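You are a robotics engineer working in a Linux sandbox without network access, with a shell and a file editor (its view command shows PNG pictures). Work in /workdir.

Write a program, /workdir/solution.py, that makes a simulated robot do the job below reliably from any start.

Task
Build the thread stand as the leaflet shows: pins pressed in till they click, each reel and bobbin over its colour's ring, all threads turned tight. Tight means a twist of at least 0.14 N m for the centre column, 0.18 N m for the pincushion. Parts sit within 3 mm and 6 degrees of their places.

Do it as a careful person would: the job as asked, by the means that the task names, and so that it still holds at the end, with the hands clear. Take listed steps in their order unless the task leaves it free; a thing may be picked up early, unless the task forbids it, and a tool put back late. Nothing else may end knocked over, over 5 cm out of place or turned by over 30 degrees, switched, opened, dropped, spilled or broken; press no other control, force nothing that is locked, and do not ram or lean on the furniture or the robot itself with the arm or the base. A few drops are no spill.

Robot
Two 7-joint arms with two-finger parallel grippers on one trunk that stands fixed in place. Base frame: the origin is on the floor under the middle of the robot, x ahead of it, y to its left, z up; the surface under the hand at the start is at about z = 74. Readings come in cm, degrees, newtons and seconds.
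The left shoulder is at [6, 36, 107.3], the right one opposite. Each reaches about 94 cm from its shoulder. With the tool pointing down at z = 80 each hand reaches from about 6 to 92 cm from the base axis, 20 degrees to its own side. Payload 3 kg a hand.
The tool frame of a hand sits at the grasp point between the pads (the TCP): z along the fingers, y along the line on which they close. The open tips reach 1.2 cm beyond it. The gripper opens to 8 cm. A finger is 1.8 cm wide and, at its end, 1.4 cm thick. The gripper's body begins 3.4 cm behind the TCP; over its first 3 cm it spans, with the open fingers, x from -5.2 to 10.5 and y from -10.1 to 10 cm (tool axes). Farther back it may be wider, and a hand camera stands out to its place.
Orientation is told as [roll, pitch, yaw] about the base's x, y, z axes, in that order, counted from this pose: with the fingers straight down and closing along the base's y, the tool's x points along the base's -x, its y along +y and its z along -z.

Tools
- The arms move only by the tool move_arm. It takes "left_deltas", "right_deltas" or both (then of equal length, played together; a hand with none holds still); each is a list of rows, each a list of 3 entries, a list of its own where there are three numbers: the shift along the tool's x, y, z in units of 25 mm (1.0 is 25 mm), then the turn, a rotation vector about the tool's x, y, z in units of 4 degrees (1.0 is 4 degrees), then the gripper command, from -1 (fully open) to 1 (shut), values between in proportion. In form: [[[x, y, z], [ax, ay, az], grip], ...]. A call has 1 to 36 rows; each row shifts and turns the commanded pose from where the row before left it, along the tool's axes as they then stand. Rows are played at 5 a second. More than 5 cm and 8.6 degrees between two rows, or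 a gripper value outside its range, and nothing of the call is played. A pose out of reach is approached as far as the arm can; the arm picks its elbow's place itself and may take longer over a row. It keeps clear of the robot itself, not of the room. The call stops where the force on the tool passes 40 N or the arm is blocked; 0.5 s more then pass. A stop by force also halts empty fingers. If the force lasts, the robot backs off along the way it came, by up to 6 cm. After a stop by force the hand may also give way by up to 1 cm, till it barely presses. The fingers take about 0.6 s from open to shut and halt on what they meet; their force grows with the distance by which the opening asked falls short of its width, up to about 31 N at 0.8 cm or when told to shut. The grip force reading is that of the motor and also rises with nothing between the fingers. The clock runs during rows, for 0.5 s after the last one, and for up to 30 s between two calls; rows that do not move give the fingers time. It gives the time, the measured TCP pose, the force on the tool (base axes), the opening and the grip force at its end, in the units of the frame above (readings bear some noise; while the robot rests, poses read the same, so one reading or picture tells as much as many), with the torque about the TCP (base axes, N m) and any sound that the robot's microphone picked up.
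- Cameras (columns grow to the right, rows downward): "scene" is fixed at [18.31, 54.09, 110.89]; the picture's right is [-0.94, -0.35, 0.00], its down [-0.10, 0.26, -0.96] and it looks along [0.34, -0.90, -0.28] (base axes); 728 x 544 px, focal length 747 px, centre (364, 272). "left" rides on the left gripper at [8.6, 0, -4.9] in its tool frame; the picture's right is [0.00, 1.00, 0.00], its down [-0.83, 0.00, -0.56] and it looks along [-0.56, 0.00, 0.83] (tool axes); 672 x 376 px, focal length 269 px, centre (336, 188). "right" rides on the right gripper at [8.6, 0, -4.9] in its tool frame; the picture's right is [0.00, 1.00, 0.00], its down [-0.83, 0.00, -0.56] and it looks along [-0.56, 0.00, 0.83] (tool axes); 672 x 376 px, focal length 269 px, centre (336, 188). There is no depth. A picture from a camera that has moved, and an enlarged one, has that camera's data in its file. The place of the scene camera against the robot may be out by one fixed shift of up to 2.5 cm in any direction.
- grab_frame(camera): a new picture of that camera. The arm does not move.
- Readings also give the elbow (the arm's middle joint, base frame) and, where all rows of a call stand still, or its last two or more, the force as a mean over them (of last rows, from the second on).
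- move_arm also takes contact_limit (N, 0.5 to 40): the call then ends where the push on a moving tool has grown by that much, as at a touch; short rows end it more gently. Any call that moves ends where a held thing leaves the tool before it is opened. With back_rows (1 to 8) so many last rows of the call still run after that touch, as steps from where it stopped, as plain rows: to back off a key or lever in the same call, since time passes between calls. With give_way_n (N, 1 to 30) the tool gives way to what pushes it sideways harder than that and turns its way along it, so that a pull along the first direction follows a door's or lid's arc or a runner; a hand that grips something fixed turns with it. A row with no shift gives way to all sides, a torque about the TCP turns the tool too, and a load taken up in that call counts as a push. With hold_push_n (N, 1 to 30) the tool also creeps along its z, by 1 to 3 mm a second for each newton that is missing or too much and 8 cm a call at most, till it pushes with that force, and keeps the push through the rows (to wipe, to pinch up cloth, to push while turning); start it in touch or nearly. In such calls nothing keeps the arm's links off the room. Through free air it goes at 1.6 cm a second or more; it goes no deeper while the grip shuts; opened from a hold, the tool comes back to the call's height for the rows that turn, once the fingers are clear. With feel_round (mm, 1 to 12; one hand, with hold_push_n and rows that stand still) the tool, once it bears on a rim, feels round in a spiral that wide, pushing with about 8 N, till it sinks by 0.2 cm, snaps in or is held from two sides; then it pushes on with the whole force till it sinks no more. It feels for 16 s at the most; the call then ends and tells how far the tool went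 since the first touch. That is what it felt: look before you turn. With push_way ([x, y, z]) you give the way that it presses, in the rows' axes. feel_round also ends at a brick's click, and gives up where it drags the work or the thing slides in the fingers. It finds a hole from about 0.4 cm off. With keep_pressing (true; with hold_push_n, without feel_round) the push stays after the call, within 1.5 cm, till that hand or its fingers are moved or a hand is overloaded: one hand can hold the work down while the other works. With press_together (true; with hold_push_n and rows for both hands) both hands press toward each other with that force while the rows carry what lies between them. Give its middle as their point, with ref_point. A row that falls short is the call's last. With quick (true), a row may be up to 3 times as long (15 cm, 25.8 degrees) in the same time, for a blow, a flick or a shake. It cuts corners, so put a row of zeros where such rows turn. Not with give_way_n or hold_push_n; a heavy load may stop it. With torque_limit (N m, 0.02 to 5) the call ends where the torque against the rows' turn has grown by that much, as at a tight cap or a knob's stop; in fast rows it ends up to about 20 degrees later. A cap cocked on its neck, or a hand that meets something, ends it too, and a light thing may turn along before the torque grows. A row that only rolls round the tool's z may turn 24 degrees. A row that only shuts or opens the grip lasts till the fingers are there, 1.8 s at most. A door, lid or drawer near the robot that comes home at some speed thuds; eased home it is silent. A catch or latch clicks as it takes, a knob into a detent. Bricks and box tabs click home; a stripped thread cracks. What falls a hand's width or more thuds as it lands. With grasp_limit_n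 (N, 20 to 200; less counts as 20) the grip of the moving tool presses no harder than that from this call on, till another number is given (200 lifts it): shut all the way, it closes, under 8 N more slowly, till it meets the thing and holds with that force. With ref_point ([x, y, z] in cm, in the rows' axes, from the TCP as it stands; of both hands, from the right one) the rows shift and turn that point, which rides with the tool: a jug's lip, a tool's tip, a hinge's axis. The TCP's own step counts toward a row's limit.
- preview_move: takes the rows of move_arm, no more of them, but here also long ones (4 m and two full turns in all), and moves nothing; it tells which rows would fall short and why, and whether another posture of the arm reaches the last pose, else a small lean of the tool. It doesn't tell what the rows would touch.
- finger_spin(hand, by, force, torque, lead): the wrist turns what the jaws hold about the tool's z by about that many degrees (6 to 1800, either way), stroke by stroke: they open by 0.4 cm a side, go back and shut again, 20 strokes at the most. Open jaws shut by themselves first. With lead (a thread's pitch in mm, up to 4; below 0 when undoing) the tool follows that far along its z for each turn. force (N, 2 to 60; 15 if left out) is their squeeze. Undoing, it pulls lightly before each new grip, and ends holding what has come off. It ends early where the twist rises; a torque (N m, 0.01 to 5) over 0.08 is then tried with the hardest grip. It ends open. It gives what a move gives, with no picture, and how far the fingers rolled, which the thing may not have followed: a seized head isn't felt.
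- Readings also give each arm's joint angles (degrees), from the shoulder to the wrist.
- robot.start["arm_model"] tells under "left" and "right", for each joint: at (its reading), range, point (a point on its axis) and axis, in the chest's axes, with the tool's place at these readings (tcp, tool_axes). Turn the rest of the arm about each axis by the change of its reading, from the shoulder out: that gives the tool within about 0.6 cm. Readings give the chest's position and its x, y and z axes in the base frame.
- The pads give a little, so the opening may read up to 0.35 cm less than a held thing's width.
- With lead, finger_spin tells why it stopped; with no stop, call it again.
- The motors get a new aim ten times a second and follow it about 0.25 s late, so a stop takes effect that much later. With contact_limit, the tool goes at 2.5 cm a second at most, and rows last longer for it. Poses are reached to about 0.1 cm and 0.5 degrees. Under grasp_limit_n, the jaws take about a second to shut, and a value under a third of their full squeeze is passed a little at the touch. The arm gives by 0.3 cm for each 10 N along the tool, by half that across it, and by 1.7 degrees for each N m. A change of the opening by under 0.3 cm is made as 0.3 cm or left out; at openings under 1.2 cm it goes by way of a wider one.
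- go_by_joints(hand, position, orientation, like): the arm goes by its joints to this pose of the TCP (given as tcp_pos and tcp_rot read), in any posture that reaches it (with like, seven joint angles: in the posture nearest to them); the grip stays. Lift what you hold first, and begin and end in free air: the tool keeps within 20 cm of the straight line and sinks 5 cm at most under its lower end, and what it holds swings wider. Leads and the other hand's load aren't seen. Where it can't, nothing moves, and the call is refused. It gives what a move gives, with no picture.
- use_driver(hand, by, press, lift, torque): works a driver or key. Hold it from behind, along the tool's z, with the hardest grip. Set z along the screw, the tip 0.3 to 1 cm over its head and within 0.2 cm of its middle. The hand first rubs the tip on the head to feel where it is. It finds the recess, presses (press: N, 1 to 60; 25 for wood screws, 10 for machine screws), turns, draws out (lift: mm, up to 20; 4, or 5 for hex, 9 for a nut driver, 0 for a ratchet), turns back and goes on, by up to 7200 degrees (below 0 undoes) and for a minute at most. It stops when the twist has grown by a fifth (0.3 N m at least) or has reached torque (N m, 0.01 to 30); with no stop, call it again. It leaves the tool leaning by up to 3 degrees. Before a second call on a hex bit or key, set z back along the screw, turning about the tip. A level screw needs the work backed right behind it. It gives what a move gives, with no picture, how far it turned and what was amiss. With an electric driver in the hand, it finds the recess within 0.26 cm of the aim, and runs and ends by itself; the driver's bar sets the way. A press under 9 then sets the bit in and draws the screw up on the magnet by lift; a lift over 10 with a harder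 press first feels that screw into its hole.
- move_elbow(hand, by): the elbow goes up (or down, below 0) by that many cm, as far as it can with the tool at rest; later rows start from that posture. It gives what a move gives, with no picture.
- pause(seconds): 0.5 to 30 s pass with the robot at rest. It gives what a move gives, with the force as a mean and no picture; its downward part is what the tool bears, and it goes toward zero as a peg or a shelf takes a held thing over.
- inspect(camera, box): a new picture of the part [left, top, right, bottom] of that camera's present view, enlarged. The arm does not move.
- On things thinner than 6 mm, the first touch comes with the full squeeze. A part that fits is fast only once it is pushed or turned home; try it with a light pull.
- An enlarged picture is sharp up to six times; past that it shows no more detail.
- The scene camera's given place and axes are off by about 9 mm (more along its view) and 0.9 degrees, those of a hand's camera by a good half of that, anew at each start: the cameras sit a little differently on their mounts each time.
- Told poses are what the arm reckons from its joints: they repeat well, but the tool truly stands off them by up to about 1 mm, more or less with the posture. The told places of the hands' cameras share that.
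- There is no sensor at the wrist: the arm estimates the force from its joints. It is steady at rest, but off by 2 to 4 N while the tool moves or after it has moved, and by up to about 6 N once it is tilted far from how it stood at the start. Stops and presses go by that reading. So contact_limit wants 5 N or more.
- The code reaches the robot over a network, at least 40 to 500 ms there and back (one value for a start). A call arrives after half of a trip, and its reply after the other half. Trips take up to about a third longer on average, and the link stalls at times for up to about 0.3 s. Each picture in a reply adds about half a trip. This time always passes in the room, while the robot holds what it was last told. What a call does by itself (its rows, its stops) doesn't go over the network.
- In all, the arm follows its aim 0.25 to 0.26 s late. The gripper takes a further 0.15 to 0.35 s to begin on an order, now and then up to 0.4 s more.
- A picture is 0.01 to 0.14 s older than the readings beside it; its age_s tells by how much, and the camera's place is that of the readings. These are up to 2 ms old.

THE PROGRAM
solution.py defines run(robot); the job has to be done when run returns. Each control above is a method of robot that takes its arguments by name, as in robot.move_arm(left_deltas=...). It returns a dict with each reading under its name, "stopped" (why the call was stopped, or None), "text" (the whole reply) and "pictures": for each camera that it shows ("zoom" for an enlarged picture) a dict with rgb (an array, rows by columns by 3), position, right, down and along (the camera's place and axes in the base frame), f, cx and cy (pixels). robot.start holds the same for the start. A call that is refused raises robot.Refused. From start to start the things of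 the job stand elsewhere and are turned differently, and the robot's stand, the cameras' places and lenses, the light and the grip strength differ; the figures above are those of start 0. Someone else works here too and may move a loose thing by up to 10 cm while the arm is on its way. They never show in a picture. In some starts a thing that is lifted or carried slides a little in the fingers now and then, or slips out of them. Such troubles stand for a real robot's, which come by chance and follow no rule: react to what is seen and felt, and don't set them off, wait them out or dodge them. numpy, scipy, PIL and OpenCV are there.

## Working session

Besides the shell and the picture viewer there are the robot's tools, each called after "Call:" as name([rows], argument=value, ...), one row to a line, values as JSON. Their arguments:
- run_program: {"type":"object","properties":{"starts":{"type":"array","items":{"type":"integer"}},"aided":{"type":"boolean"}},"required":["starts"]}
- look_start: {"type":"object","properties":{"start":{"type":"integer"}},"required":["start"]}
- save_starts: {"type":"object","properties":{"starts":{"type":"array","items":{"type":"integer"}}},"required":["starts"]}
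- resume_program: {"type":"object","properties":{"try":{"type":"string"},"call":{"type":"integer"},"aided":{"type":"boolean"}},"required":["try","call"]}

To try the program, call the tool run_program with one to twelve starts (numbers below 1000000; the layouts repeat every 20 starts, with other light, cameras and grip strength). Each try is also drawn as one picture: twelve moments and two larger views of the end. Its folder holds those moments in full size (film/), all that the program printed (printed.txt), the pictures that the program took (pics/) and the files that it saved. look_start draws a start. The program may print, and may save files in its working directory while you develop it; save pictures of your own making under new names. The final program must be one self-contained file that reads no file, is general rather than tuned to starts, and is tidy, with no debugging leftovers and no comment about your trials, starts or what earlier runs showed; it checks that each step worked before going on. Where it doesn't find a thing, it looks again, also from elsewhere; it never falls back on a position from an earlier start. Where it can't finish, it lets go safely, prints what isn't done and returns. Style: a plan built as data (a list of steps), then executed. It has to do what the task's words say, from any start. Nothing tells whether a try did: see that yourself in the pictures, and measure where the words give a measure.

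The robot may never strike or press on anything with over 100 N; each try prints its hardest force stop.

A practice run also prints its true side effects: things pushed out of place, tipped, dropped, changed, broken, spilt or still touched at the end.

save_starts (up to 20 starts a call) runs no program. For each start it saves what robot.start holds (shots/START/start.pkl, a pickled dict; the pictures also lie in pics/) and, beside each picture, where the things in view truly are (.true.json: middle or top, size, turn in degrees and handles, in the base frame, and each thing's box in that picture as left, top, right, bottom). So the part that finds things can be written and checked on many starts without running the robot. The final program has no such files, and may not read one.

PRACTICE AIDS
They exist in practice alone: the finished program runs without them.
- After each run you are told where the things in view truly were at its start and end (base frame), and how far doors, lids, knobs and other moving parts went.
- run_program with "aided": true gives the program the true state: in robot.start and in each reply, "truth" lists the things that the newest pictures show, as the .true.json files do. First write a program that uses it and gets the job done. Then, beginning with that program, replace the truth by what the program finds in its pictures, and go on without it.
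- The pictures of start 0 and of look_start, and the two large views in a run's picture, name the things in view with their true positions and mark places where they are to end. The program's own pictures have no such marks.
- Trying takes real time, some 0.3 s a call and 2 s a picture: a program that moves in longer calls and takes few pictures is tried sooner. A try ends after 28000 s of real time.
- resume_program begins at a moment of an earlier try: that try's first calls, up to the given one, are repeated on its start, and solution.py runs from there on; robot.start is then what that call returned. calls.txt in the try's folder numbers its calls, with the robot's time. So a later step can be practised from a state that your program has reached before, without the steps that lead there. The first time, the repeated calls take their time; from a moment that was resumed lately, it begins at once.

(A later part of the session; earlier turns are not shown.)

```bash
cd /workdir; cat src/60_job.py | sed -n 291,540p
```

```text
            self.arm.glide(self.arm.aim.raised(gap - self.above(goal)), 0.2, contact_limit=force)
            if not surely_in <= self.above(goal) < goal.lead - 0.18:
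                break
        return self.above(goal) < surely_in

    def aim_load(self, goal, misses):
        """Brings the load's foot just over the spot nearest to the goal's mouth that is not among the misses."""
        arm, foot = self.arm, self.arm.load.pose.origin
        hops = HOPS @ turn("z", yaw_of(arm.aim)).T
        for miss in misses:
            hops = hops[length((goal.pose.origin + hops - miss.at(foot)) * LEVEL) > 0.14]
        tool = self.tool_for(goal.pose.shifted(hops[0]).raised(goal.lead + 0.4))
        arm.dip(tool)
        arm.settle(tool, 0.05, foot)

    def engage(self, goal, gap):
        """Gets the load onto its pin or into its hole, by sight and then by feel; gives the goal as it was last seen."""
        arm, misses = self.arm, []
        for touches in (1, 6, 8, 10):
            goal = self.line_up(goal)
            for _ in range(touches):
                self.aim_load(goal, misses)
                if self.lower(goal, gap):
                    return goal
                misses.append(arm.pose)
            self.take_depth(goal)
        raise self.shed(f"the {arm.load.name} doesn't go in")

    def let_go(self, pose=None):
        """Opens the fingers; the load is then taken to be at this pose, or else where it was held."""
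        part = self.arm.unload()
        self.bench.put(part if pose is None else part.posed(pose))
        self.arm.grip(self.grip.opening)

    def stand(self, goal):
        """Leaves the load standing at the goal, as far down as it went."""
        self.let_go(goal.pose.raised(self.above(goal) * self.bench.over_deck(goal.pose.origin)))

    def carry(self, goals):
        """Takes the load to just over the first of the goals that it can reach; gives that goal and the gap."""
        for goal in goals:
            if placing := self.planner.placing(self.arm, goal, self.grip):
                place, gap = placing
                self.arm.travel(place.raised(goal.lead + LIFT - gap), self.bench.cloud())
                return goal, gap
        raise Trouble(f"there is no place to put the {self.arm.load.name} down")

    def set_down(self, *wished):
        """Puts any load down on the way, at the goal wished for or else wherever there is room."""
        if self.arm.load:
            goal, gap = self.carry(chain(wished, *self.planner.stops(self.arm.held())))
            if standing(goal.pose) and not goal.lean:
                self.stand(self.engage(goal, gap - 0.1))
            else:
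                self.arm.glide(self.arm.aim.raised(gap - LIFT), 0.2, contact_limit=7)
                self.let_go(goal.pose)
        return True

    def touch_down(self):
        """Lowers the load straight down till it bears on something, and lets go of it there."""
        self.arm.glide(self.arm.aim.raised(TABLE - 1 - self.arm.held().skin[:, 2].min()), 0.2, contact_limit=7)
        self.let_go()

    def shed(self, reason):
        """Leaves a load that is badly held on the free table, to be looked for and gripped anew."""
        name, (uprights, beds) = self.arm.load.name, self.planner.table_goals(self.arm.held())
        self.regrips[name] += 1
        self.carry(beds + uprights)
        self.touch_down()
        return self.doubt([name], reason)

    # ------------------------------------------------------------ finishing

    def seat(self, step):
        return Goal(self.bench["base"].pose @ Pose((*step.place, step.height)), step.entry - step.height, *FINISHES[step.finish])

    def looks_seated(self, step, pictures):
        """Whether the pictures show the step's part on its seat."""
        part = self.bench[step.part].posed(self.seat(step).pose)
        seen = fit(part, pictures, ways((0.05, 0.05, 0.3)), (0.3, 0.15, 0.06))
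        return merit(judge(seen, pictures)) > (LIKELY if step.shape is PIN else SURE) and length(seen.centre - part.centre) < 0.3

    def leave(self, step, goal):
        """Lets go of the part, and looks whether it stays on its seat."""
        arm, bench = self.arm, self.bench
        self.let_go(goal.pose)
        arm.glide(arm.aim.raised(3.5), 1)
        picture = self.look(np.vstack([bench[step.part].skin, goal.pose.at(circle(3, 0, 8))]))
        bench.track_stand(picture)
        if not self.looks_seated(step, [picture]):
            raise self.doubt([step.part], f"the {step.part} is not seen on its seat")

    def rest(self, step, goal, gap):
        for _ in range(2):
            if self.above(goal) > gap + 0.25:
                self.lower(goal, gap)
        self.leave(step, goal)

    def click(self, step, goal, gap):
        """Presses the pin in till it is heard to click, or else is both felt and seen to be home."""
        if any("snap" in self.arm.rest(8, hold_push_n=force)["text"] for force in (20, 25, 30)):
            self.let_go()
        elif self.above(goal) < 0.2:
            self.leave(step, goal)
        else:
            raise Trouble(f"the {step.part} doesn't click")

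    def screw(self, step, goal, gap):
        """Turns the part till it is tight; a thread that binds before the part can be down is undone again."""
        arm, due = self.arm, 3600 * self.above(goal) / THREAD_PITCH
        self.bench.put(arm.unload())
        rolled, tight = arm.screw(max(due, 0) + 1000, step.torque)
        early = tight and rolled < due - 700
        if early:
            arm.screw(-rolled - 180, 1.5 * step.torque)
        arm.grip(step.grip.opening)
        if early or not tight:
            raise self.doubt([step.part], f"the {step.part} doesn't run home on its thread")

    # ------------------------------------------------------------ the steps

    def bring_out(self, step):
        """Moves the step's part, if need be, out of a place where the growing stand would wall it in."""
        self.set_down()
        self.find_lost()
        part, later = self.bench[step.part], Planner(self.bench.copy(), self.planner.arms, self.planner.grips)
        if part not in self.bench.loose():
            return True
        for earlier in PLAN[:PLAN.index(step)]:
            later.bench.mount(earlier.part, "base", Pose((*earlier.place, earlier.height)))
        cost_now, cost_later = (least_cost(planner.picks(part, step.grip)) for planner in (self.planner, later))
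        if cost_later > max(cost_now + 1, 3):
            if transfer := self.planner.relay(part, step.grip, later.onward(step.grip, self.seat(step))):
                self.pick(transfer)
                self.set_down(transfer.goal)
        return True

    def fetch(self, step):
        """Picks the step's part up; tells whether that grip takes it to its seat, or else puts it down on the way."""
        goal = self.seat(step)
        move = self.planner.next_move(self.bench[step.part], goal)
        if not move:
            raise self.doubt([step.part], f"no grip on the {step.part} leads to its place")
        if isinstance(move, Shove):
            self.shove(move)
            return False
        self.pick(move)
        if move.goal is not goal:
            self.set_down(move.goal)
        return move.goal is goal

    def deliver(self, step):
        """Fits the load to the step's seat; tells whether it could, or else puts it down to grip it anew."""
        arm, goal = self.arm, self.seat(step)
        if arm.load.name != step.part or not self.planner.placing(arm, goal, self.grip):
            self.set_down()
            return False
        goal, gap = self.carry([goal])
        goal = self.engage(goal, gap)
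        if step.finish != "rest" and length(arm.load.pose.origin * LEVEL) > 0.3:
            self.stand(goal)
            return False
        getattr(self, step.finish)(step, goal, gap)
        return True

    def finish_in_place(self, step):
        """Finishes a part that is found on its seat's pin or stud, or in its hole; tells whether it is such a one."""
        part, goal = self.bench[step.part], self.seat(step)
        offset = part.pose.origin - goal.pose.origin
        if not standing(part.pose) or length(offset * LEVEL) > 0.4 or offset[2] > (0.3 if step.finish == "rest" else goal.lead):
            return False
        if step.finish != "rest":
            if not (transfer := self.planner.transfer(part, step.grip, goal._replace(steepest=0))):
                raise self.doubt([step.part], f"there is no room to grip the {step.part}")
            self.pick(transfer)
            getattr(self, step.finish)(step, goal, 0)
        return True

    def fit_part(self, step):
        """Moves the step's part to its seat, or one stop nearer to it; tells whether it is seated."""
        if self.arm.load:
            self.find_lost()
            seated = self.deliver(step)
        else:
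            self.find_lost(step.part)
            seated = self.finish_in_place(step) or self.fetch(step) and self.deliver(step)
        if seated:
            self.bench.mount(step.part, "base", Pose((*step.place, step.height)))
            if step.finish != "rest" or step.shape is DISH:
                self.bench.fixed.add(step.part)
        return seated

    def review(self, to_do):
        """Looks round the stand; the steps whose parts no longer rest on their seats are to be done again."""
        bench, done = self.bench, [step for step in PLAN if step not in to_do]
        pictures = self.looks_round(bench["base"].centre + 5 * UP, REVIEW_LOOKS, np.vstack([bench[step.part].skin for step in done]))
        for step in reversed(done):
            showing = [picture for picture in pictures if judge(bench[step.part], [picture]).shown > 0.5]
            if step.part not in bench.fixed and showing and not self.looks_seated(step, showing):
                print(self.doubt([step.part], f"the {step.part} is no longer on its seat"))
                to_do.insert(0, step)
        return True

    def withdraw(self):
        """Puts down whatever is still held, and takes the hands clear."""
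        if not self.persist(self.set_down, attempts=3) and self.arm.load:
            self.touch_down()
        self.arm.rise(TABLE + 30)
        self.arm.travel(self.arm.home, self.bench.cloud())
        return True

    def persist(self, action, *arguments, attempts=ATTEMPTS):
        """Repeats the action till it tells that it has worked; tells whether it ever did."""
        troubles = Counter()
        while attempts and REPEATS not in troubles.values():
            attempts -= 1
            try:
                if action(*arguments):
                    return True
            except Slipped as slip:
                print(slip)
                self.bench.last_seen[slip.part.name] = slip.part.centre
                self.arm.grip(self.arm.width + 1)
            except (Trouble, ValueError) as trouble:
                print(trouble)
                troubles[str(trouble)] += 1
        return False

    def work_off(self, to_do):
        """Does the steps in their order, up to the first that can't be done."""
        reviews = set(REVIEW_AFTER)
        while to_do and self.persist(self.fit_part, to_do[0]):
            if (done := to_do.pop(0).part) in reviews:
                reviews.remove(done)
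                self.persist(self.review, to_do, attempts=2)


def run(robot):
    job, to_do = Job(robot), list(PLAN)
    if job.persist(job.survey, attempts=4):
        job.persist(job.enlist_left_arm, attempts=2)
        for step in PLAN:
            job.persist(job.bring_out, step, attempts=4)
        job.work_off(to_do)
    job.persist(job.withdraw, attempts=2)
    print("Not done: " + ", ".join(step.part for step in to_do) if to_do else "The thread stand is built.")
```

```bash
cd /workdir; cat src/40_bench.py; sed -n 328,375p src/10_shapes.py
```

```text
# ---------------------------------------------------------------- the bench

SLIDE, SLIDE_AND_TURN, TUMBLE = ways((0.5, 0.5, 0)), ways((0.5, 0.5, 0), (0, 0, 5)), ways((0.5, 0.5, 0.3), (5, 5, 5))
SURE, FOUND, LIKELY, GONE = 0.5, 0.42, 0.28, 0.22
SPINDLES = (PIN, STUD, PEG, COLUMN)


class Relief:
    """The heights of the table and of the points on it, on a grid round a centre."""

    def __init__(self, cloud, centre, reach, cell):
        self.cell, self.count = cell, 2 * int(reach / cell) + 1
        self.corner, self.margin = centre[:2] - self.count // 2 * cell, int(8 / cell)
        self.heights = np.full([self.count + 2 * self.margin] * 2, TABLE, np.float32)
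        cells = np.round((cloud[:, :2] - self.corner) / cell).astype(int) + self.margin
        inside = ((cells >= 0) & (cells < len(self.heights))).all(1)
        np.maximum.at(self.heights, tuple(cells[inside].T), cloud[inside, 2])
        self.heights = cv2.morphologyEx(self.heights, cv2.MORPH_CLOSE, np.ones([int(0.8 / cell) // 2 * 2 + 3] * 2, np.uint8))
        self.within = length(lattice(*[np.arange(self.count) - self.count // 2] * 2)).reshape(self.count, -1) * cell <= reach

    def landing(self, points):
        """For each cell, the height at which these points, given from their origin, come to rest when let down there."""
        points = points[np.argsort(points[:, 2])]
        cells, first = np.unique(np.round(points[:, :2] / self.cell).astype(int) + self.margin, axis=0, return_index=True)
        heights = np.zeros((self.count, self.count), np.float32)
        for (row, column), depth in zip(cells, np.float32(points[first, 2])):
            np.maximum(heights, self.heights[row:row + self.count, column:column + self.count] - depth, out=heights)
        return heights

    def settled(self, shape, frames, floor):
        """The poses in which the shape rests on that floor or lower; of a row of frames, those in which it tips no further."""
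        balance = shape.skin.mean(0)
        slim = (shape.skin - balance) * [1, 0.5, 1]  # It may lie touching its neighbours.
        heights = np.array([self.landing(slim @ frame.T) for frame in frames])
        stable = self.within & (heights + (frames[:, 2] @ slim.T).min(1)[:, None, None] < floor + 0.3)
        if len(frames) > 1:
            stable[[0, -1]] = False
            stable[1:-1] &= (heights[1:-1] <= heights[:-2]) & (heights[1:-1] < heights[2:])
        frame, row, column = np.nonzero(stable)
        places = np.column_stack([self.corner + self.cell * np.column_stack([row, column]), heights[frame, row, column]])
        return Pose(places - (frames @ balance)[frame], frames[frame])


def stances(shape):
    """Rows of frames for each way in which a turned shape may rest: standing, lying or leaning, and on its head."""
    headings = turn("z", np.arange(0, 360, 8 if shape is PIN else 12 if shape.size > 2 else 20))
    lying = headings[:, None] @ turn("y", np.arange(10, 96 if shape.reversible else 171, 5))
    upright_frame, inverted = [turn("y", [0])], [turn("y", [180])]
    if shape in (COLUMN, PIN):
        return [lying, upright_frame]
    return [upright_frame, lying] + [inverted] * (not shape.reversible)


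def stud_end_settled(column, pictures):
    """The lying column, turned end for end if its stud shows better at the other end."""
    other = column.posed(column.pose @ Pose((0, 0, 8.5), turn("x", 180)))
    here, there = (judge(Thing(column.name, STUD, one.pose @ Pose((0, 0, 8.8))), pictures).edges for one in (column, other))
    return other if there > max(here + 0.1, 0.15) else column


class Bench:
    """What is where. Riders keep their pose on the base or on the rack; fixed ones can't shift on it."""

    def __init__(self, parts):
        fittings = [Thing("base", BASE), Thing("rack", RACK), Thing("leaflet", LEAFLET), Thing("stud", STUD),
                    Thing("peg", PEG), Thing("next job", NEXT_JOB)]
        self.things = {thing.name: thing for thing in fittings + parts}
        self.riders = {"stud": ("base", Pose((*CENTRE, DECK))), "peg": ("base", Pose((*PEG_PLACE, DECK)))}
        self.fixed = {"stud", "peg"}
        self.last_seen, self.work_area = {}, None

    def __getitem__(self, name):
        return self.things[name]

    def put(self, thing):
        self.things[thing.name] = thing
        for name, (carrier, pose) in self.riders.items():
            if carrier == thing.name:
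                self.things[name] = self[name].posed(thing.pose and thing.pose @ pose)
        if thing.pose is not None:
            self.last_seen[thing.name] = thing.centre

    def mount(self, name, carrier, pose):
        self.riders[name] = carrier, pose
        self.put(self[carrier])
        self.last_seen[name] = self[name].centre

    def forget(self, name):
        self.riders.pop(name, None)
        self.put(self[name].posed(None))

    def known(self):
        return [thing for thing in self.things.values() if thing.pose is not None]

    def lost(self):
        return [name for name, thing in self.things.items() if thing.pose is None and name not in self.riders]

    def loose(self):
        return [thing for thing in self.known() if isinstance(thing.shape, Turned) and thing.name not in self.riders]

    def copy(self):
        twin = Bench([])
        twin.things, twin.riders, twin.fixed, twin.work_area = dict(self.things), dict(self.riders), set(self.fixed), self.work_area
        return twin

    def cloud(self, *without):
        return np.vstack([np.zeros((1, 3))] + [thing.skin for thing in self.known() if thing.name not in without])

    def cover(self, pictures, *extra):
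        for picture in pictures:
            picture.cover([*(thing for thing in self.known() if thing.shape is not NEXT_JOB), *extra])

    def over_deck(self, points):
        return (np.abs(self["base"].pose.inverse().at(points)[..., :2]) < (9.5, 6.6)).all(-1)

    def free_holes(self):
        """The poses of a pin in each empty hole of the base and of the rack."""
        poses = [self[carrier].pose @ Pose((*place, height - PIN_FOOT))
                 for carrier, places, height in (("base", RINGS.values(), DECK), ("rack", RACK_HOLES, RACK_TOP))
                 for place in places if self[carrier].pose is not None]
        pins = [thing.pose.origin for thing in self.known() if thing.shape is PIN]
        return [pose for pose in poses if all(length((pose.origin - pin) * LEVEL) > 1 for pin in pins)]

    def stack_top(self, spindle):
        """The height up to which parts are stacked on the spindle."""
        tops = [thing.pose.height + thing.shape.hub_height for thing in self.known() if thing.name in self.riders
                and thing.shape not in SPINDLES and length((thing.pose.origin - spindle.pose.origin) * LEVEL) < 0.5]
        return max(tops, default=spindle.pose.height + PIN_FOOT * (spindle.shape is PIN))

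    def perches(self, shape):
        """The poses in which the shape may stick in a hole, or hang on a pin, a stud or the peg."""
        if shape is PIN:
            return [hole.raised(np.array([0, 0.3, 0.6])) for hole in self.free_holes()]
        spindles = [thing for thing in self.known() if thing.name in self.riders and thing.shape in SPINDLES]
        stacks = [(thing, self.stack_top(thing) - thing.pose.height) for thing in spindles]
        return [thing.pose.raised(spread(top, thing.shape.height, 0.3)) for thing, top in stacks if top < thing.shape.height]

    def possible(self, shape, poses):
        """Those poses that are not on the leaflet, and not in the place of a known thing of the same shape."""
        centres = poses.at(shape.middle)
        behind, beside, _ = self["leaflet"].pose.inverse().at(centres).T
        free = (behind < 0) | (np.abs(beside) > 21)
        for twin in self.known():
            if twin.shape is shape:
                free &= (length(centres - twin.centre) > 3) | (poses.axis @ twin.pose.axis < 0.75)
        return poses[free]

    def trials(self, thing, centre, reach):
        """The ways to look for the thing, the likeliest first: batches of poses, their coarseness and their freedom."""
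        shape = thing.shape
        if isinstance(shape, Board):
            yaws = {BASE: np.arange(0, 360, 7.5), RACK: np.arange(-90, 90, 6), LEAFLET: np.arange(-30, 31, 2.5)}[shape]
            coarseness = 1.0 if shape is LEAFLET else 0.75
            places, freedom = around(centre, reach, coarseness), ways((1, 1, 0.02 if shape is RACK else 0.5), (0, 0, 5))
            yield (resting(shape, places, frame, TABLE) for frame in turn("z", yaws)), coarseness, freedom
            return
        perches = [poses for poses in self.perches(shape) if length(poses.origin[0, :2] - centre[:2]) < reach]
        if perches and thing.name in self.last_seen:
            yield perches, 0.3, ways((0.1, 0.1, 0.4), (2, 2, 0))
        coarseness, cloud = 0.3 if shape is PIN else float(np.clip(0.3 * shape.size, 0.35, 0.7)), self.cloud("next job")
        for floor in [TABLE + DECK] + [self[name].pose.height + 2 for name in self.riders if self[name].shape is DISH]:
            relief = Relief(cloud[cloud[:, 2] < floor + 8], centre, reach, coarseness)
            for rows in stances(shape):
                batches = (self.possible(shape, relief.settled(shape, row, floor)) for row in rows)
                yield batches, coarseness, TUMBLE if len(rows) > 1 else SLIDE

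    def bedded(self, part):
        """The part, laid flat on the table or on the deck if it seems to lie about so."""
        on_deck = self.over_deck(part.skin).all()
        frame = turn("z", bearing(part.pose.axis)) @ part.shape.lying
        flat = part.posed(resting(part.shape, part.centre[None, :2], frame, TABLE + DECK * on_deck)[0])
        return flat if angle_between(flat.pose.axis, part.pose.axis) < 7 and length(flat.centre - part.centre) < 0.3 else part

    def accept(self, thing, pictures):
        if isinstance(thing.shape, Board):
            thing = thing.posed(Pose(np.append(thing.pose.origin[:2], TABLE), thing.pose.frame))
        elif not standing(thing.pose):
            thing = self.bedded(stud_end_settled(thing, pictures) if thing.shape is COLUMN else thing)
        self.put(thing)

    def seek(self, name, pictures, centre, reach, to_beat=FOUND):
        """Searches the pictures for the thing within reach of the centre; tells whether it was found."""
        self.forget(name)
        self.cover(pictures)
        best = None
        for batches, coarseness, freedom in self.trials(self[name], centre, reach):
            found, score = search(self[name], batches, pictures, coarseness, freedom)
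            if score > to_beat:
                best, to_beat = found, score + 0.05
            if to_beat > 0.65:
                break
        if best:
            self.accept(best, pictures)
        return bool(best)

    def refit(self, name, pictures, reach=1.0):
        """Corrects the thing's pose by the pictures; tells whether they show it near its known place."""
        thing = self[name]
        lying = isinstance(thing.shape, Turned) and abs(thing.pose.axis[2]) < 0.95
        turning = lying or isinstance(thing.shape, Board)
        turns = [thing.pose.turned(turn("z", angle), thing.centre) for angle in ((-6, -3, 0, 3, 6) if turning else (0,))]
        freedom = TUMBLE if lying and len(pictures) > 1 else SLIDE_AND_TURN if turning else SLIDE
        found, score = search(thing, [shifts(reach, 0.25) @ pose for pose in turns], pictures, 0.3, freedom, 2)
        if score > LIKELY:
            self.accept(found, pictures)
        return score > LIKELY

    def missing(self, picture):
        """The names of the movable things that the picture should show but doesn't."""
        near = [thing for thing in self.known() if thing in [*self.loose(), self["rack"]] and length(thing.centre - picture.eye) < 32]
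        matches = [(thing.name, judge(thing, [picture])) for thing in near]
        doubtful = [name for name, match in matches if match.shown > 0.75 and merit(match) < GONE]
        return [name for name in doubtful if not self.refit(name, [picture])] + ["base"] * (not self.copy().track_stand(picture))

    def track_stand(self, picture):
        """Corrects the base's pose by its rings and by what is fixed to it; tells whether it is there."""
        base, riders = self["base"], [name for name, (carrier, _) in self.riders.items() if carrier == "base"]
        fixed = [self[name] for name in riders if name in self.fixed]
        self.put(fit(base, [picture], ways((0.15, 0.15, 0), (0, 0, 0.3)), (0.4, 0.2, 0.1, 0.05), fixed))
        edges, _, shown = np.array([judge(self[name], [picture]) for name in ["base"] + riders]).T
        weights = np.append(5, np.ones(len(riders)))
        there = weights @ shown < 0.5 or weights @ (edges * np.maximum(shown, ENOUGH)) > 0.3 * weights @ shown
        if not there:
            self.put(base)
        return there

    def mark_work_area(self):
        """Notes the places that lie between the parts, and so surely on the table."""
        corners = np.array([thing.centre[:2] for thing in self.known() if isinstance(thing.shape, Turned)])
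        places = lattice(*(spread(low, high, 1.5) for low, high in zip(corners.min(0), corners.max(0))))
        self.work_area = places[Delaunay(corners, qhull_options="QJ").find_simplex(places) >= 0]

    def free_spots(self, part):
        """Places in the work area with room to set the part down; best first."""
        places, cloud = self.work_area, self.cloud(part.name)
        room = cKDTree(cloud[:, :2]).query(places)[0] - part.shape.radius
        cost = length(places - part.centre[:2]) + length(places - self["base"].centre[:2]) - 5 * np.minimum(room, 6)
        spots = []
        for index in np.argsort(cost):
            if room[index] > 1.8 and all(length(places[index] - spot) > 7 for spot in spots):
                spots.append(places[index])
        return [np.append(spot, TABLE) for spot in spots[:12]]

def rack_shape():
    strokes = [loop((*hole, RACK_TOP + 0.3), 0.8, 11) for hole in RACK_HOLES]
    strokes += [line((x, -9.4, RACK_TOP), (x, 9.4, RACK_TOP), 0.8) for x in (-1.5, 1.5)]
    strokes += [line((-1.4, y, RACK_TOP), (1.4, y, RACK_TOP), 0.4) for y in (-9.5, 9.5)]
    spots = [((x, y, RACK_TOP), "wood") for x in (-0.9, 0.9) for y in (-9, -5, 0, 5, 9)]
    return Board(strokes, spots, box_skin(((-1.5, 1.5), (-9.5, 9.5), (0, RACK_TOP)), 0.8), 0.8)


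def leaflet_shape():
    """The leaning leaflet; its origin is under the middle of its lower edge, and x points behind it."""
    def at(across, up):
        return np.array([up * np.sin(np.radians(30)), across, up * np.cos(np.radians(30))])

    strokes = [line(at(-20.5, up), at(20.5, up), 1.2) for up in (0.8, 1.6, 10.3, 19)]
    strokes += [line(at(across, 1.6), at(across, 20), 0.8) for across in (-21, -20, 0, 20, 21)]
    strokes += [line(at(across, 2.5), at(across, 8.2), 0.5) for across in (-14.8, -5)]
    spots = [(at(across, up), "grey") for across in (-18, -2, 2, 18) for up in (2.5, 7)]
    spots += [(at(across, 5.3), "walnut") for across in (-14, -13, -7, -6)]
    return Board(strokes, spots, np.array([at(*place) for place in lattice(spread(-21, 21, 1), spread(0, 30.5, 1))]), 1)


BASE, RACK, LEAFLET = base_shape(), rack_shape(), leaflet_shape()

# The next job on the bench begins beyond the rack's left end: flat things first, then tall ones.
NEXT_JOB = Solid(np.vstack([box_skin(((-18, 6), (17.5, 28), (0, 2.6)), 1.5), box_skin(((-18, 8), (28, 45), (0, 16)), 1.5),
                            box_skin(((24, 40), (18, 45), (0, 27)), 1.5)]), 1.5)


@dataclass(frozen=True, eq=False)
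class Thing:
    """A shape at a pose; the pose is None while the thing's whereabouts are unknown."""
    name: str
    shape: Solid
    pose: Pose = None

    @property
    def centre(self):
        return self.pose.at(self.shape.middle)

    @property
    def skin(self):
        return self.pose.at(self.shape.skin)

    def posed(self, pose):
        return replace(self, pose=pose)
```

```bash
cd /workdir; cat src/30_arm.py
```

```text
# ---------------------------------------------------------------- the arms

DOWN = turn("y", 180)
CAMERA = Pose((8.6, 0, -4.93), turn("y", -34.2) @ turn("z", 90))
UPPER_ARM, FOREARM, ELBOW_OFFSET, WRIST_OFFSET, HAND_LENGTH = 31.6, 38.4, 8.25, 8.8, 20.7

# The hand in the tool's axes, as ranges of x, |y| and z. A finger's y counts from its pad.
FINGER = [((-0.9, 0.9), (0, 1.6), (0.4, 1.2)), ((-0.9, 0.9), (0, 1.9), (-0.7, 0.4)), ((-1, 1), (0.2, 2.3), (-2, -0.7)),
          ((-1, 1), (0.5, 2.7), (-3.4, -2))]
BODY = [((-2.2, 2.2), (-10.3, 10.3), (-5, -3.3)), ((-2.8, 2.8), (-10.4, 10.4), (-10, -5)),
        ((-5.6, 0), (-1.8, 1.8), (-8.4, -4.2)), ((7.1, 11.4), (-1.6, 1.6), (-8.1, -4.4)), ((0, 9), (-1.2, 1.2), (-13, -6)),
        ((-6, 6), (-9.8, 9.8), (-17, -9.8)), ((-7, 7), (-7, 7), (-28, -17))]
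PLENTY, FOREARM_ROOM = 2.5, 8.5
SAG = 1.3  # Room that is left under a load, in case it slides down in the fingers.
EMPTY = 0.06
THREAD_PITCH = 1.25  # mm


def finger_boxes(opening):
    return [(x, np.add(y, opening / 2), z) for x, y, z in FINGER]


def fingers_at(tool, opening):
    skin = np.vstack([lattice(*(spread(low + 0.15, high - 0.15, 0.4) for low, high in box)) for box in finger_boxes(opening)])
    return Thing("fingers", Solid(np.vstack([skin, skin * [1, -1, 1]]), 0.45), tool)


def hand_frame(yaw, tilt):
    """Fingers down, turned by yaw; a tilt above zero swings the camera up over the fingers."""
    return turn("z", yaw) @ DOWN @ turn("y", tilt)


def upright(tools):
    return tools.axis[..., 2] < -0.9995


def yaw_of(tool):
    return bearing(tool.frame[..., 1]) - 90


def tilt_of(tool):
    return np.degrees(np.arctan2(tool.frame[..., 2, 0], -tool.frame[..., 2, 2]))


def lowest(tools, boxes):
    corners = np.array([corner for box in boxes for corner in product(*box)])
    return tools.height + (tools.frame[..., 2, :] @ np.vstack([corners, corners * [1, -1, 1]]).T).min(-1)


def hand_room(tools, opening, cloud, load=None):
    """How far the hand and its load stay from the table and from the cloud's points, at each tool pose."""
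    room = np.minimum(lowest(tools, BODY) - TABLE, PLENTY)
    room[lowest(tools, finger_boxes(opening)) < TABLE + 0.1] = 0
    boxes = np.float32(finger_boxes(opening) + BODY)
    for index in np.flatnonzero(room > 0):
        local = np.float32((cloud - tools.origin[index]) @ tools.frame[index])
        near = local[(np.abs(local - np.float32([2.5, 0, -10])) < np.float32([13, 13.5, 22])).all(1)]
        x, y, z = near[:, 0], np.abs(near[:, 1]), near[:, 2]
        for (x0, x1), (y0, y1), (z0, z1) in boxes:
            gaps = np.maximum(np.maximum(np.maximum(x0 - x, x - x1), np.maximum(y0 - y, y - y1)), np.maximum(z0 - z, z - z1))
            room[index] = gaps.min(initial=room[index])
        if load:
            inside = (local - load.pose.origin) @ load.pose.frame - load.shape.middle
            gaps = np.maximum(length(inside[:, :2]) - load.shape.radius, np.abs(inside[:, 2]) - load.shape.height / 2)
            room[index] = min(gaps.min(initial=room[index]), tools[index].at(load.skin)[:, 2].min() - TABLE)
    return room


def way(start, end, stride, swing=0):
    """Poses from start to end, a stride apart at most; the tool swings about the vertical on the way."""
    swing = wrapped(yaw_of(end) - yaw_of(start), swing)
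    shift, rest = end.origin - start.origin, spin_of(start.frame.T @ turn("z", -swing) @ end.frame)
    count = int(max(length(shift), (abs(swing) + length(rest)) / 2.6) / stride) + 1
    shares = np.arange(1, count + 1)[:, None] / count
    return Pose(start.origin + shares * shift, turn("z", shares[:, 0] * swing) @ start.frame @ spin(shares * rest))


def apart(first, second):
    """The distance and the angle between two poses."""
    return length(first.origin - second.origin), length(spin_of(first.frame.swapaxes(-1, -2) @ second.frame))


class Arm:
    """One arm with its gripper and camera. Its aim is the pose that was last commanded."""

    def __init__(self, robot, side):
        self.robot, self.side = robot, side
        model = robot.start["arm_model"][side]
        self.shoulder = np.add(robot.start["chest position"], model["point"][0])
        self.limits = np.array([(-150, 150), (-90, 90), (-90, 90), (37, 167), (-125, 125), (14, 165),
                                np.add(model["range"][6], (12, -12))])
        self.home, self.failures, self.bumps = Pose((44, 1.65 * self.shoulder[1], 120), DOWN), [], []
        lens = robot.start["pictures"][side]
        self.focal, self.view = lens["f"], 2 * np.array([lens["cx"], lens["cy"]])
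        self.mount, self.balance = np.zeros(6), np.ones(3)
        self.opening, self.load = 8.0, None
        self.read(robot.start)
        self.aim, self.lens = self.pose, self.pose.inverse().at(lens["position"])

    def read(self, reply):
        frame = Rotation.from_euler("xyz", reply[f"{self.side}_tcp_rot"], degrees=True).as_matrix() @ DOWN
        self.pose, self.width = Pose(reply[f"{self.side}_tcp_pos"], frame), reply[f"{self.side}_grip_width"]
        self.elbow_swing = abs(reply[f"{self.side}_joint angles"][2])

    def call(self, control, **arguments):
        try:
            reply = getattr(self.robot, control)(**arguments)
        except self.robot.Refused as refusal:
            self.aim = self.pose
            raise Trouble(f"the {self.side} arm refuses: {refusal}") from refusal
        self.read(reply)
        distance, angle = apart(self.pose, self.aim)
        if reply["stopped"] or control not in ("move_arm", "pause") or "hold_push_n" in arguments or distance > 0.25 or angle > 1.2:
            self.aim = self.pose
        if self.load and (self.width < EMPTY or "left the tool" in (reply["stopped"] or "")):
            raise Slipped(self.unload())
        return reply

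    def posture(self, tools):
        """The joint angles that reach each pose with the elbow up, and points along the forearm."""
        flange, approach = tools.at((0, 0, -HAND_LENGTH)) - self.shoulder, tools.axis
        upper, lower = np.hypot(UPPER_ARM, ELBOW_OFFSET), np.hypot(FOREARM, ELBOW_OFFSET)
        upper_skew, lower_skew = np.arctan2(ELBOW_OFFSET, UPPER_ARM), np.arctan2(ELBOW_OFFSET, FOREARM)
        forearm = outward = unit(flange * LEVEL)
        for _ in range(10):
            guide = np.where(upright(tools)[..., None], outward, forearm)
            sideways = unit(guide - dot(guide, approach)[..., None] * approach)
            wrist = flange - WRIST_OFFSET * sideways
            bend = np.arccos(np.clip((dot(wrist, wrist) - upper ** 2 - lower ** 2) / (2 * upper * lower), -1, 1))
            lean = (np.radians(angle_between(wrist, UP)) - upper_skew
                    - np.arctan2(lower * np.sin(bend), upper + lower * np.cos(bend)))
            elbow = bend + upper_skew + lower_skew
            forearm = unit(wrist * LEVEL) * np.sin(lean + elbow)[..., None] + UP * np.cos(lean + elbow)[..., None]
        hinge = np.cross(sideways, approach)
        joints = [bearing(wrist), np.degrees(lean), 0 * lean, np.degrees(elbow),
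                  angle_about(forearm, np.cross(UP, unit(wrist * LEVEL)), hinge), angle_about(hinge, forearm, approach),
                  wrapped(angle_about(approach, hinge, tools.frame[..., 1]), self.limits[6].mean())]
        return np.stack(joints, -1), np.stack([self.shoulder + wrist - back * forearm for back in (0, 8, 16)], -2)

    def ease(self, tools, cloud):
        """By how many degrees the joints keep inside their limits; below zero if the forearm meets something."""
        joints, forearm = self.posture(tools)
        joints[..., 5] += 30 * upright(tools)  # An upright hand passes the straight wrist without a flip.
        margin = np.minimum(joints - self.limits[:, 0], self.limits[:, 1] - joints).min(-1)
        tall = cKDTree(cloud[cloud[:, 2] > forearm[..., 2].min(initial=np.inf) - FOREARM_ROOM], balanced_tree=False)
        gaps = np.minimum(tall.query(forearm, distance_upper_bound=10)[0], forearm[..., 2] - TABLE)
        return np.where(gaps.min(-1) > FOREARM_ROOM, margin, -90)

    def reluctance(self, tools):
        """Grows with each failure of this arm at about the same place, and faster if the hand was also turned alike."""
        total = np.zeros(len(tools))
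        for failure in self.failures:
            total += (length((tools.origin - failure.origin) * LEVEL) < 2) * (1 + 2 * (apart(tools, failure)[1] < 25))
        return total

    def play(self, poses, openings=None, **options):
        """Commands the poses, a row each; gives the last reply."""
        grips = 1 - np.broadcast_to(self.opening if openings is None else openings, len(poses)) / 4
        for first in range(0, len(poses), 36):
            rows = []
            for index in range(first, min(first + 36, len(poses))):
                step, self.aim = self.aim.inverse() @ poses[index], poses[index]
                rows.append([(step.origin / 2.5).tolist(), (spin_of(step.frame) / 4).tolist(), float(grips[index])])
            self.opening = 4 * (1 - rows[-1][2])
            reply = self.call("move_arm", **{f"{self.side}_deltas": rows}, **options)
            if reply["stopped"] or apart(self.pose, poses[index])[0] > 1.5:
                break
        return reply

    def held(self):
        """The load at its pose in the room."""
        return self.load.posed(self.pose @ self.load.pose)

    def unload(self):
        part, self.load = self.held(), None
        return part

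    def rest(self, rows, **options):
        return self.play(joined([self.aim] * rows), **options)

    def grip(self, opening):
        self.opening = opening
        self.rest(3)

    def glide(self, goal, stride=0.6, **options):
        """A short straight move that ends at rest."""
        return self.play(joined([way(self.aim, goal, stride), goal, goal]), **options)

    def rise(self, height):
        if self.aim.height < height:
            self.glide(self.aim.raised(height - self.aim.height), 2)

    def dip(self, goal):
        """Comes to the goal from a little above and beside it, so that the joints' friction always acts alike."""
        above = goal.shifted(0.5 * UP + 0.15 * unit(np.cross(UP, goal.origin - self.shoulder)))
        self.play(joined([way(self.aim, above, 0.6), above, goal, goal, goal]))

    def settle(self, goal, tolerance, point=(0, 0, 0)):
        """Takes out the miss between a point of the tool and its place at the goal."""
        for _ in range(3):
            miss = goal.at(point) - self.pose.at(point)
            if length(miss * [1, 1, 0.4]) < tolerance:
                break
            self.dip(self.aim.shifted(0.75 * miss))

    def sweep(self, start, end, stride):
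        """A way on which the wrist goes round the shoulder, so that the joints stay between their values at its ends."""
        ends = joined([start, end])
        joints, wrists = self.posture(ends)[0], ends.at((0, 0, -HAND_LENGTH)) - self.shoulder
        poses = joined([start, way(start, end, stride / 8, np.diff(joints[:, 0] - joints[:, 6])[0])])
        radii, bearings = (np.linspace(*values, len(poses)) for values in (length(wrists * LEVEL), bearing(wrists)))
        wrists = self.shoulder + radii[:, None] * turn("z", bearings)[..., 0]
        poses = poses.shifted((wrists - poses.at((0, 0, -HAND_LENGTH))) * LEVEL)
        distances, angles = apart(poses[:-1], poses[1:])
        progress = np.cumsum(np.maximum(distances, angles / 2.6))
        marks = spread(0, progress[-1], stride)[1:-1]
        return joined([poses[1 + np.searchsorted(progress, marks)], end])

    def crossings(self, start, end, stride):
        """A sweep from start to end, and then one for which the hand is first set upright."""
        yield self.sweep(start, end, stride)
        first, second = (Pose(pose.origin - HAND_LENGTH * pose.axis * LEVEL, hand_frame(yaw_of(pose), 0)) for pose in (start, end))
        yield joined(self.sweep(*leg, stride) for leg in ((start, first), (first, second), (second, end)))

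    def route(self, goal, cloud, opening):
        """The lowest clear way up, across and down to the goal, as these three legs."""
        slack = min(0, self.ease(self.aim, cloud)) - 6
        for height in min(self.aim.height, goal.height) + np.arange(0, 32, 1.2):
            start, end = (pose.raised(max(0, height - pose.height)) for pose in (self.aim, goal))
            up, down = way(self.aim, start, 1.2), way(end, goal, 1.2)
            for across in self.crossings(start, end, 1.5):
                level, poses = joined([start, across]), joined([up, across, down])
                level = joined([level, level.raised(-SAG)]) if self.load else level
                if (self.ease(poses, cloud).min() > slack and np.abs(np.diff(self.posture(poses)[0], axis=0)).max() < 40
                        and all(hand_room(level, width, cloud, self.load).min() > 0.9 for width in {opening, self.opening})):
                    return up, across[(len(across) - 1) % 2::2], down
        raise Trouble(f"the {self.side} arm finds no clear way")

    def travel(self, goal, cloud, opening=None):
        """Goes to the goal; the fingers change to the new opening once they are clear."""
        opening = self.opening if opening is None else opening
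        self.failures.append(goal)
        for _ in range(2):
            up, across, down = self.route(goal, cloud, opening)
            poses = joined([up, up[-1], across, across[-1], down, goal, goal, goal])
            reply = self.play(poses, np.where(np.arange(len(poses)) <= len(up), self.opening, opening))
            if reply["stopped"]:
                self.bumps.append(self.pose.origin)
                self.glide(self.aim.raised(2))
                raise Trouble(f"the {self.side} arm was stopped: {reply['stopped']}")
            if self.elbow_swing > 40:
                self.call("move_elbow", hand=self.side, by=30)
            distance, angle = apart(self.pose, goal)
            if distance < 0.5 and angle < 2.5 and self.elbow_swing < 75:
                self.failures.pop()
                return
            self.untangle()
        raise Trouble(f"the {self.side} arm falls short of its goal")

    def untangle(self):
        """Brings the joints back into the posture that the plans count on, high over the bench."""
        self.rise(100)
        outward = unit((self.aim.origin - self.shoulder) * LEVEL)
        goal = Pose(self.shoulder + 48 * outward, hand_frame(bearing(outward), 0))
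        self.call("go_by_joints", hand=self.side, position=goal.origin.tolist(),
                  orientation=[0, 0, float(bearing(outward))], like=self.posture(goal)[0].tolist())

    def screw(self, degrees, torque):
        """Turns what is between the fingers, following the thread; gives how far, and whether it met that torque."""
        rolled = 0
        for _ in range(int(np.ceil(abs(degrees) / 720))):
            reply = self.call("finger_spin", hand=self.side, by=float(np.copysign(720, degrees)), force=20, torque=torque,
                              lead=float(np.copysign(THREAD_PITCH, degrees)))
            rolled, self.opening = rolled + abs(reply["fingers rolled"]), self.width
            if reply["stopped"]:
                return rolled, "torque" in reply["stopped"]
        return rolled, False

    def picture(self, points=None):
        """A picture of the whole view, or enlarged round these points."""
        if points is None:
            shot = self.robot.grab_frame(camera=self.side)["pictures"][self.side]
        else:
            local = (self.pose @ CAMERA).inverse().at(points)
            pixels = self.view / 2 + self.focal * local[:, :2] / np.maximum(local[:, 2:], 2)
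            size = self.view * np.clip(((np.ptp(pixels, axis=0) + 40) / self.view).max(), 0.25, 1)
            corner = np.clip((pixels.min(0) + pixels.max(0) - size) / 2, 0, self.view - size)
            box = [int(value) for value in (*corner, *(corner + size))]
            shot = self.robot.inspect(camera=self.side, box=box)["pictures"]["zoom"]
        return Picture(dict(shot, position=self.pose.at(self.lens)), self.mount, self.balance, fingers_at(self.pose, self.width))
```

```bash
cd /workdir; cat dev/rock.py; cat dev/tail.py | head -120; ls runs/039_start3 | head -30
```

```text
# ================= DEV: topple and rock upright
def _run(robot):
    job = Job(robot); b = job.bench
    job.persist(job.survey, attempts=2); job.persist(job.enlist_left_arm, attempts=2); pl = job.planner
    def report(tag, name):
        believed = b[name].pose; b.forget(name); job.find_lost(name)
        print(f'## {tag} {name[:12]} off {length((believed.origin - b[name].pose.origin)):.2f} lean {angle_between(b[name].pose.axis, UP):.0f}')
    def topple(name):
        part = b[name]
        if not standing(part.pose): return True
        picks = pl.picks(part, pl.grips[name])
        ts = [pl.transfer(part, pl.grips[name], g._replace(lean=22), picks) for g in pl.table_goals(part)[1][:12]]
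        t = min(ts, key=cost_of)
        if not t: print('## no topple', name); return True
        job.pick(t); job.set_down(t.goal); report('toppled', name); return True
    def rock(name):
        job.find_lost(name); part = b[name]
        if standing(part.pose): return True
        picks = pl.picks(part, pl.grips[name])
        if name == 'centre column': picks = [p for p in picks if abs(p.slant) > 50]
        t = min((pl.transfer(part, pl.grips[name], g, picks) for g in pl.stops(part)[1][:5]), key=cost_of)
        if not t:
            t = pl.relay(part, pl.grips[name], lambda there: 1 if standing(there.pose) else np.inf)
            if not t: print('## no rock', name); return True
            job.pick(t); job.set_down(t.goal); report('relayed', name); return False
        print(f'## rock {name[:12]} {t.arm.side} tilt {tilt_of(t.pick):.0f} slant {angle_between((t.pick.inverse() @ t.part.pose).axis, -UP):.0f} lean {t.goal.lean:.0f}')
        job.pick(t); job.set_down(t.goal); report('rocked', name); return False
    for name in ('green reel', 'thimble', 'pincushion', 'blue bobbin', 'centre column', 'red reel', 'yellow bobbin'):
        job.persist(topple, name, attempts=2); job.persist(rock, name, attempts=5)
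    job.persist(job.withdraw, attempts=2)


# ================= DEV TAIL
import time as _time, pickle as _pickle, traceback as _tb, os as _os, re as _re
from PIL import Image as _Im, ImageDraw as _Dr
np.set_printoptions(precision=2, suppress=True, linewidth=200)
_S = dict(n=0, t=0, t0=_time.time(), job=None, pend=[], pics=0, truth={}, recs=[])
import builtins as _bi
def print(*a):
    t = ' '.join(map(str, a))
    with open('log.txt', 'a') as f: f.write(t + '\n')
    if t.startswith(('!!', '##', 'Not done', 'The thread', 'Traceback', '=== END')): _bi.print(t[:600] if t[0] == 'T' else f"{_S['n']} {t[:90]}")
def _f(v, d=2): return '[' + ' '.join(f'{x:.{d}f}' for x in np.ravel(v)) + ']'
def _tilt(t): return np.degrees(np.arctan2(t.frame[2, 0], -t.frame[2, 2]))
def _p(p): return 'None' if p is None else f'{_f(p.origin)} ax{_f(p.axis)}'
def _flush():
    job = _S['job']
    for n, tag, pic, arm, tool in _S['pend']:
        things = [t for t in job.bench.known() if hasattr(t.shape, 'marks')]
        if arm.load: things.append(arm.load.posed(tool @ arm.load.pose))
        k = 1.5
        im = _Im.fromarray(np.clip(pic.raw, 0, 255).astype(np.uint8)).resize(tuple(int(v * k) for v in pic.size), _Im.LANCZOS); d = _Dr.Draw(im)
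        for t in things:
            m = t.shape.marks(t.pose, pic.eye, 0.15); W = t.pose.at(m.points)
            px, _ = pic.project(W); ok = pic.shows(W, t.name)
            for (u, v), w in zip((px[ok] + 0.5) * k, m.weights[ok]): d.point([u, v], fill=(0, 255, 0) if w > 0.9 else (255, 0, 255))
        d.text((3, 3), f'{n} {tag}', fill=(255, 255, 255))
        im.save(f'o{n:03d}.jpg', quality=85)
    _S['pend'] = []
class _Robot:
    def __init__(s, r): s._r = r; s.start = r.start; s.Refused = r.Refused
    def __getattr__(s, name):
        def call(**kw):
            if name not in ('grab_frame', 'inspect'): _flush()
            _S['n'] += 1
            r = getattr(s._r, name)(**kw)
            for t in r.get('truth', []) or []: _S['truth'][t['name']] = t
            if r.get('truth'): _S['tlist'] = r['truth']
            if name in ('grab_frame', 'inspect'):
                _S['shot'] = {k: v for k, v in list(r['pictures'].values())[0].items() if k != 'rgb'}
                return r
            side = 'left' if 'left_deltas' in kw or kw.get('hand') == 'left' else 'right' if name != 'pause' else _S['job'].arm.side
            rows = len(kw.get(side + '_deltas', [])); opts = {k: v for k, v in kw.items() if 'deltas' not in k and k != 'hand'}
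            extra = [l for l in r['text'].split('\n') if not _re.match(r'(t|left_\w+( angles)?|right_\w+( angles)?|chest \w+):', l) and "picture" not in l and l.strip() and "mean force" not in l and "allow a turn" not in l and "stops so far" not in l]
            print(f"  {_S['n']:3d} t{r.get('t', 0):.0f} {side[0]} {name[:6]}{rows or ''} {opts or ''} {_f(r[side + '_tcp_pos'])} {_f(r[side + '_tcp_rot'], 1)} F{_f(r[side + '_ft_force'], 0)} w{r[side + '_grip_width']:.2f} J{_f(r[side + '_joint angles'], 0)} {' | '.join(extra)[:400].replace('the force on the tool changed by as much as was asked', 'touch').split('; the commanded')[0]}")
            return r
        return call
def _wrap(cls, name, show=None):
    old = getattr(cls, name)
    def new(self, *a, **k):
        t0 = _time.time(); r = old(self, *a, **k)
        print(f'   {name}', show(self, r, *a) if show else '', f'({_time.time() - t0:.0f}s)' if _time.time() - t0 > 3 else '')
        return r
    setattr(cls, name, new)
_init = Job.__init__
def _i(self, robot): _init(self, robot); _S['job'] = self
Job.__init__ = _i
_look = Job.look
def _l(self, points=None):
    pic = _look(self, points); import sys
    tag = sys._getframe(1).f_code.co_name + '/' + sys._getframe(2).f_code.co_name
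    _S['pend'].append((_S['n'], tag, pic, self.arm, self.arm.pose)); print(f"  {_S['n']:3d} picture {tag}")
    dump = lambda p: None if p is None else (np.array(p.origin), np.array(p.frame))
    a = self.arm; b = self.bench
    _S['recs'].append(dict(n=_S['n'], tag=tag, shot=_S['shot'], lens=pic.told.origin, side=a.side, mount=a.mount, balance=a.balance, tool=dump(a.pose), width=a.width,
        load=a.load and (a.load.name, dump(a.load.pose)), things={n: dump(t.pose) for n, t in b.things.items()},
        riders={n: (c, dump(p)) for n, (c, p) in b.riders.items()}, fixed=set(b.fixed), truth=dict(_S['truth']), tlist=_S.get('tlist'), note=_S.get('note')))
    return pic
Job.look = _l
_wrap(Bench, 'seek', lambda s, r, n, *a: f'{n} {r} {_p(s[n].pose)}' + (f' {_f(judge(s[n], a[0]))}' if r else ''))
_wrap(Bench, 'refit', lambda s, r, n, *a: f'{n} {r} {_p(s[n].pose)} {_f(judge(s[n], a[0]))}')
_wrap(Bench, 'track_stand', lambda s, r, p: f"{r} {_f(s['base'].pose.origin)} {bearing(s['base'].pose.frame[:, 0]):.1f} " + ' '.join(_f(np.array(judge(s[n], [p]))[[0, 2]]) for n in ('base', *s.riders) if judge(s[n], [p]).shown > 0.2))
_wrap(Job, 'calibrate_camera', lambda s, r, *a: f"{s.arm.side} {_f(s.arm.mount)} {_f(s.arm.balance)} base {_f(s.bench['base'].pose.origin)} {bearing(s.bench['base'].pose.frame[:, 0]):.1f}")
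_wrap(Job, 'measure_load', lambda s, r, p: f'{"SLID " if r else ""}{_p(s.arm.load.pose)} {_f(judge(s.arm.load.posed(s.arm.pose @ s.arm.load.pose), [p]))}')
_wrap(Job, 'pick', lambda s, r, t: f'{t.part.name} held {_p(s.arm.load.pose)}')
_wrap(Job, 'lower', lambda s, r, g, gap: f'{r} above {s.above(g):.2f} lead {g.lead:.2f} gap {gap:.2f} foot {_f((turn("z", -yaw_of(s.arm.pose)) @ (s.arm.held().pose.origin - g.pose.origin))[:2])} load {_f(s.arm.load.pose.origin)}')
_wrap(Planner, 'next_move', lambda s, t, p, g: t and (f'SHOVE {t.arm.side} {_f(t.start.origin)} to {_f(t.end.origin)} yaw {wrapped(yaw_of(t.start)):.0f} tilt {_tilt(t.start):.0f}' if isinstance(t, Shove) else f"{'PINCH ' if t.grip.top is None else ''}{t.part.name} {t.arm.side} cost {t.cost:.1f} yaw {wrapped(yaw_of(t.pick)):.0f} tilt {_tilt(t.pick):.0f} roll {roll_of(t.pick):.0f} {'direct' if t.goal is g else 'RELAY ' + _p(t.goal.pose)}"))
_co = Job.fit_part
def _c(self, step):
    print(f"=== {step.part} call {_S['n']} wall {_time.time() - _S['t0']:.0f}")
    return _co(self, step)
Job.fit_part = _c
_ti = Trouble.__init__
Trouble.__init__ = lambda s, m: _ti(s, '!! ' + m)
_run = run
def run(robot):
    try: _run(_Robot(robot))
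    except Exception: print(_tb.format_exc())
    _flush(); _pickle.dump(_S['recs'], open('recs.pkl', 'wb'))
    print(f"=== END calls {_S['n']} wall {_time.time() - _S['t0']:.0f}")
calls.txt
film
film.png
log.txt
o005.jpg
o007.jpg
o009.jpg
o011.jpg
o013.jpg
o015.jpg
o017.jpg
o019.jpg
o021.jpg
o023.jpg
o025.jpg
o029.jpg
o031.jpg
o033.jpg
o038.jpg
o048.jpg
o050.jpg
o052.jpg
o054.jpg
o056.jpg
o058.jpg
o070.jpg
o072.jpg
o074.jpg
o076.jpg
o078.jpg
```

```bash
cd /workdir; grep -n -B12 -A2 "lies otherwise" runs/039_start3/log.txt | cut -c1-220 | head -150
```

```text
271-   seek blue bobbin True [50.95 -23.65 74.00] ax[0.00 0.00 1.00] [0.85 0.89 3.00] 
272-  203 t590 r move_a15  [51.81 -22.15 85.68] [0.0 19.7 60.4] F[1 -2 -2] w0.00 J[49 19 -29 131 -5 48 -36] 
273-  204 picture look_at/looks_round
274-  205 t595 r move_a19  [52.49 -24.45 85.64] [0.0 20.1 -29.6] F[0 -0 -1] w0.00 J[44 20 -34 129 30 54 18] 
275-  206 picture look_at/looks_round
276-   refit blue bobbin True [50.92 -23.63 74.00] ax[0.00 0.00 1.00] [0.94 1.00 2.00] 
277-## rocked blue bobbin off 0.26 lean 0
278-## rock centre colum right tilt 35 slant 55 lean 13
279-  207 t602 r move_a19  [56.01 -59.07 79.76] [0.2 35.0 11.2] F[1 -2 -2] w4.42 J[13 49 -37 100 10 70 -38] 
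280-  208 picture pick/new
281-   refit centre column True [58.59 -58.59 75.58] ax[-0.98 -0.19 0.00] [0.78 1.00 1.00] 
282-   track_stand True [66.23 -29.03 74.01] 160.2  
283:!! the centre column lies otherwise than the grip was planned for
284-## rock centre colum right tilt 35 slant 55 lean 13
285-  209 t611 r move_a31  [52.87 -59.70 79.74] [0.0 35.3 -168.8] F[-1 -2 1] w4.42 J[14 32 -41 133 110 38 49] 
286-  210 t612 r move_e {'by': 30} [52.93 -59.74 79.74] [0.1 35.3 -168.8] F[-3 -2 2] w4.42 J[-12 26 -14 132 107 26 44] right hand out of reach, approached as far as the arm can: row 1
287-  211 picture pick/new
288-   refit centre column True [50.24 -60.23 75.58] ax[0.98 0.19 0.00] [0.85 1.00 1.00] 
289-   track_stand True [66.23 -29.03 74.01] 160.2  
290:!! the centre column lies otherwise than the grip was planned for
291-## rock centre colum right tilt 35 slant 55 lean 13
292-  212 t622 r move_a31  [55.98 -59.09 79.81] [-0.1 35.2 10.8] F[0 -1 -2] w4.42 J[-7 42 -14 100 -9 70 -26] 
293-  213 picture pick/new
294-   refit centre column True [58.61 -58.58 75.58] ax[-0.98 -0.19 0.00] [0.78 1.00 1.00] 
295-   track_stand True [66.23 -29.03 74.01] 160.2  
296:!! the centre column lies otherwise than the grip was planned for
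297-## rock centre colum right tilt -12 slant 78 lean 13
298-  214 t628 r move_a14  [52.94 -59.76 80.17] [10.4 -11.6 8.8] F[0 -3 0] w4.42 J[-36 25 8 131 30 24 -66] 
```

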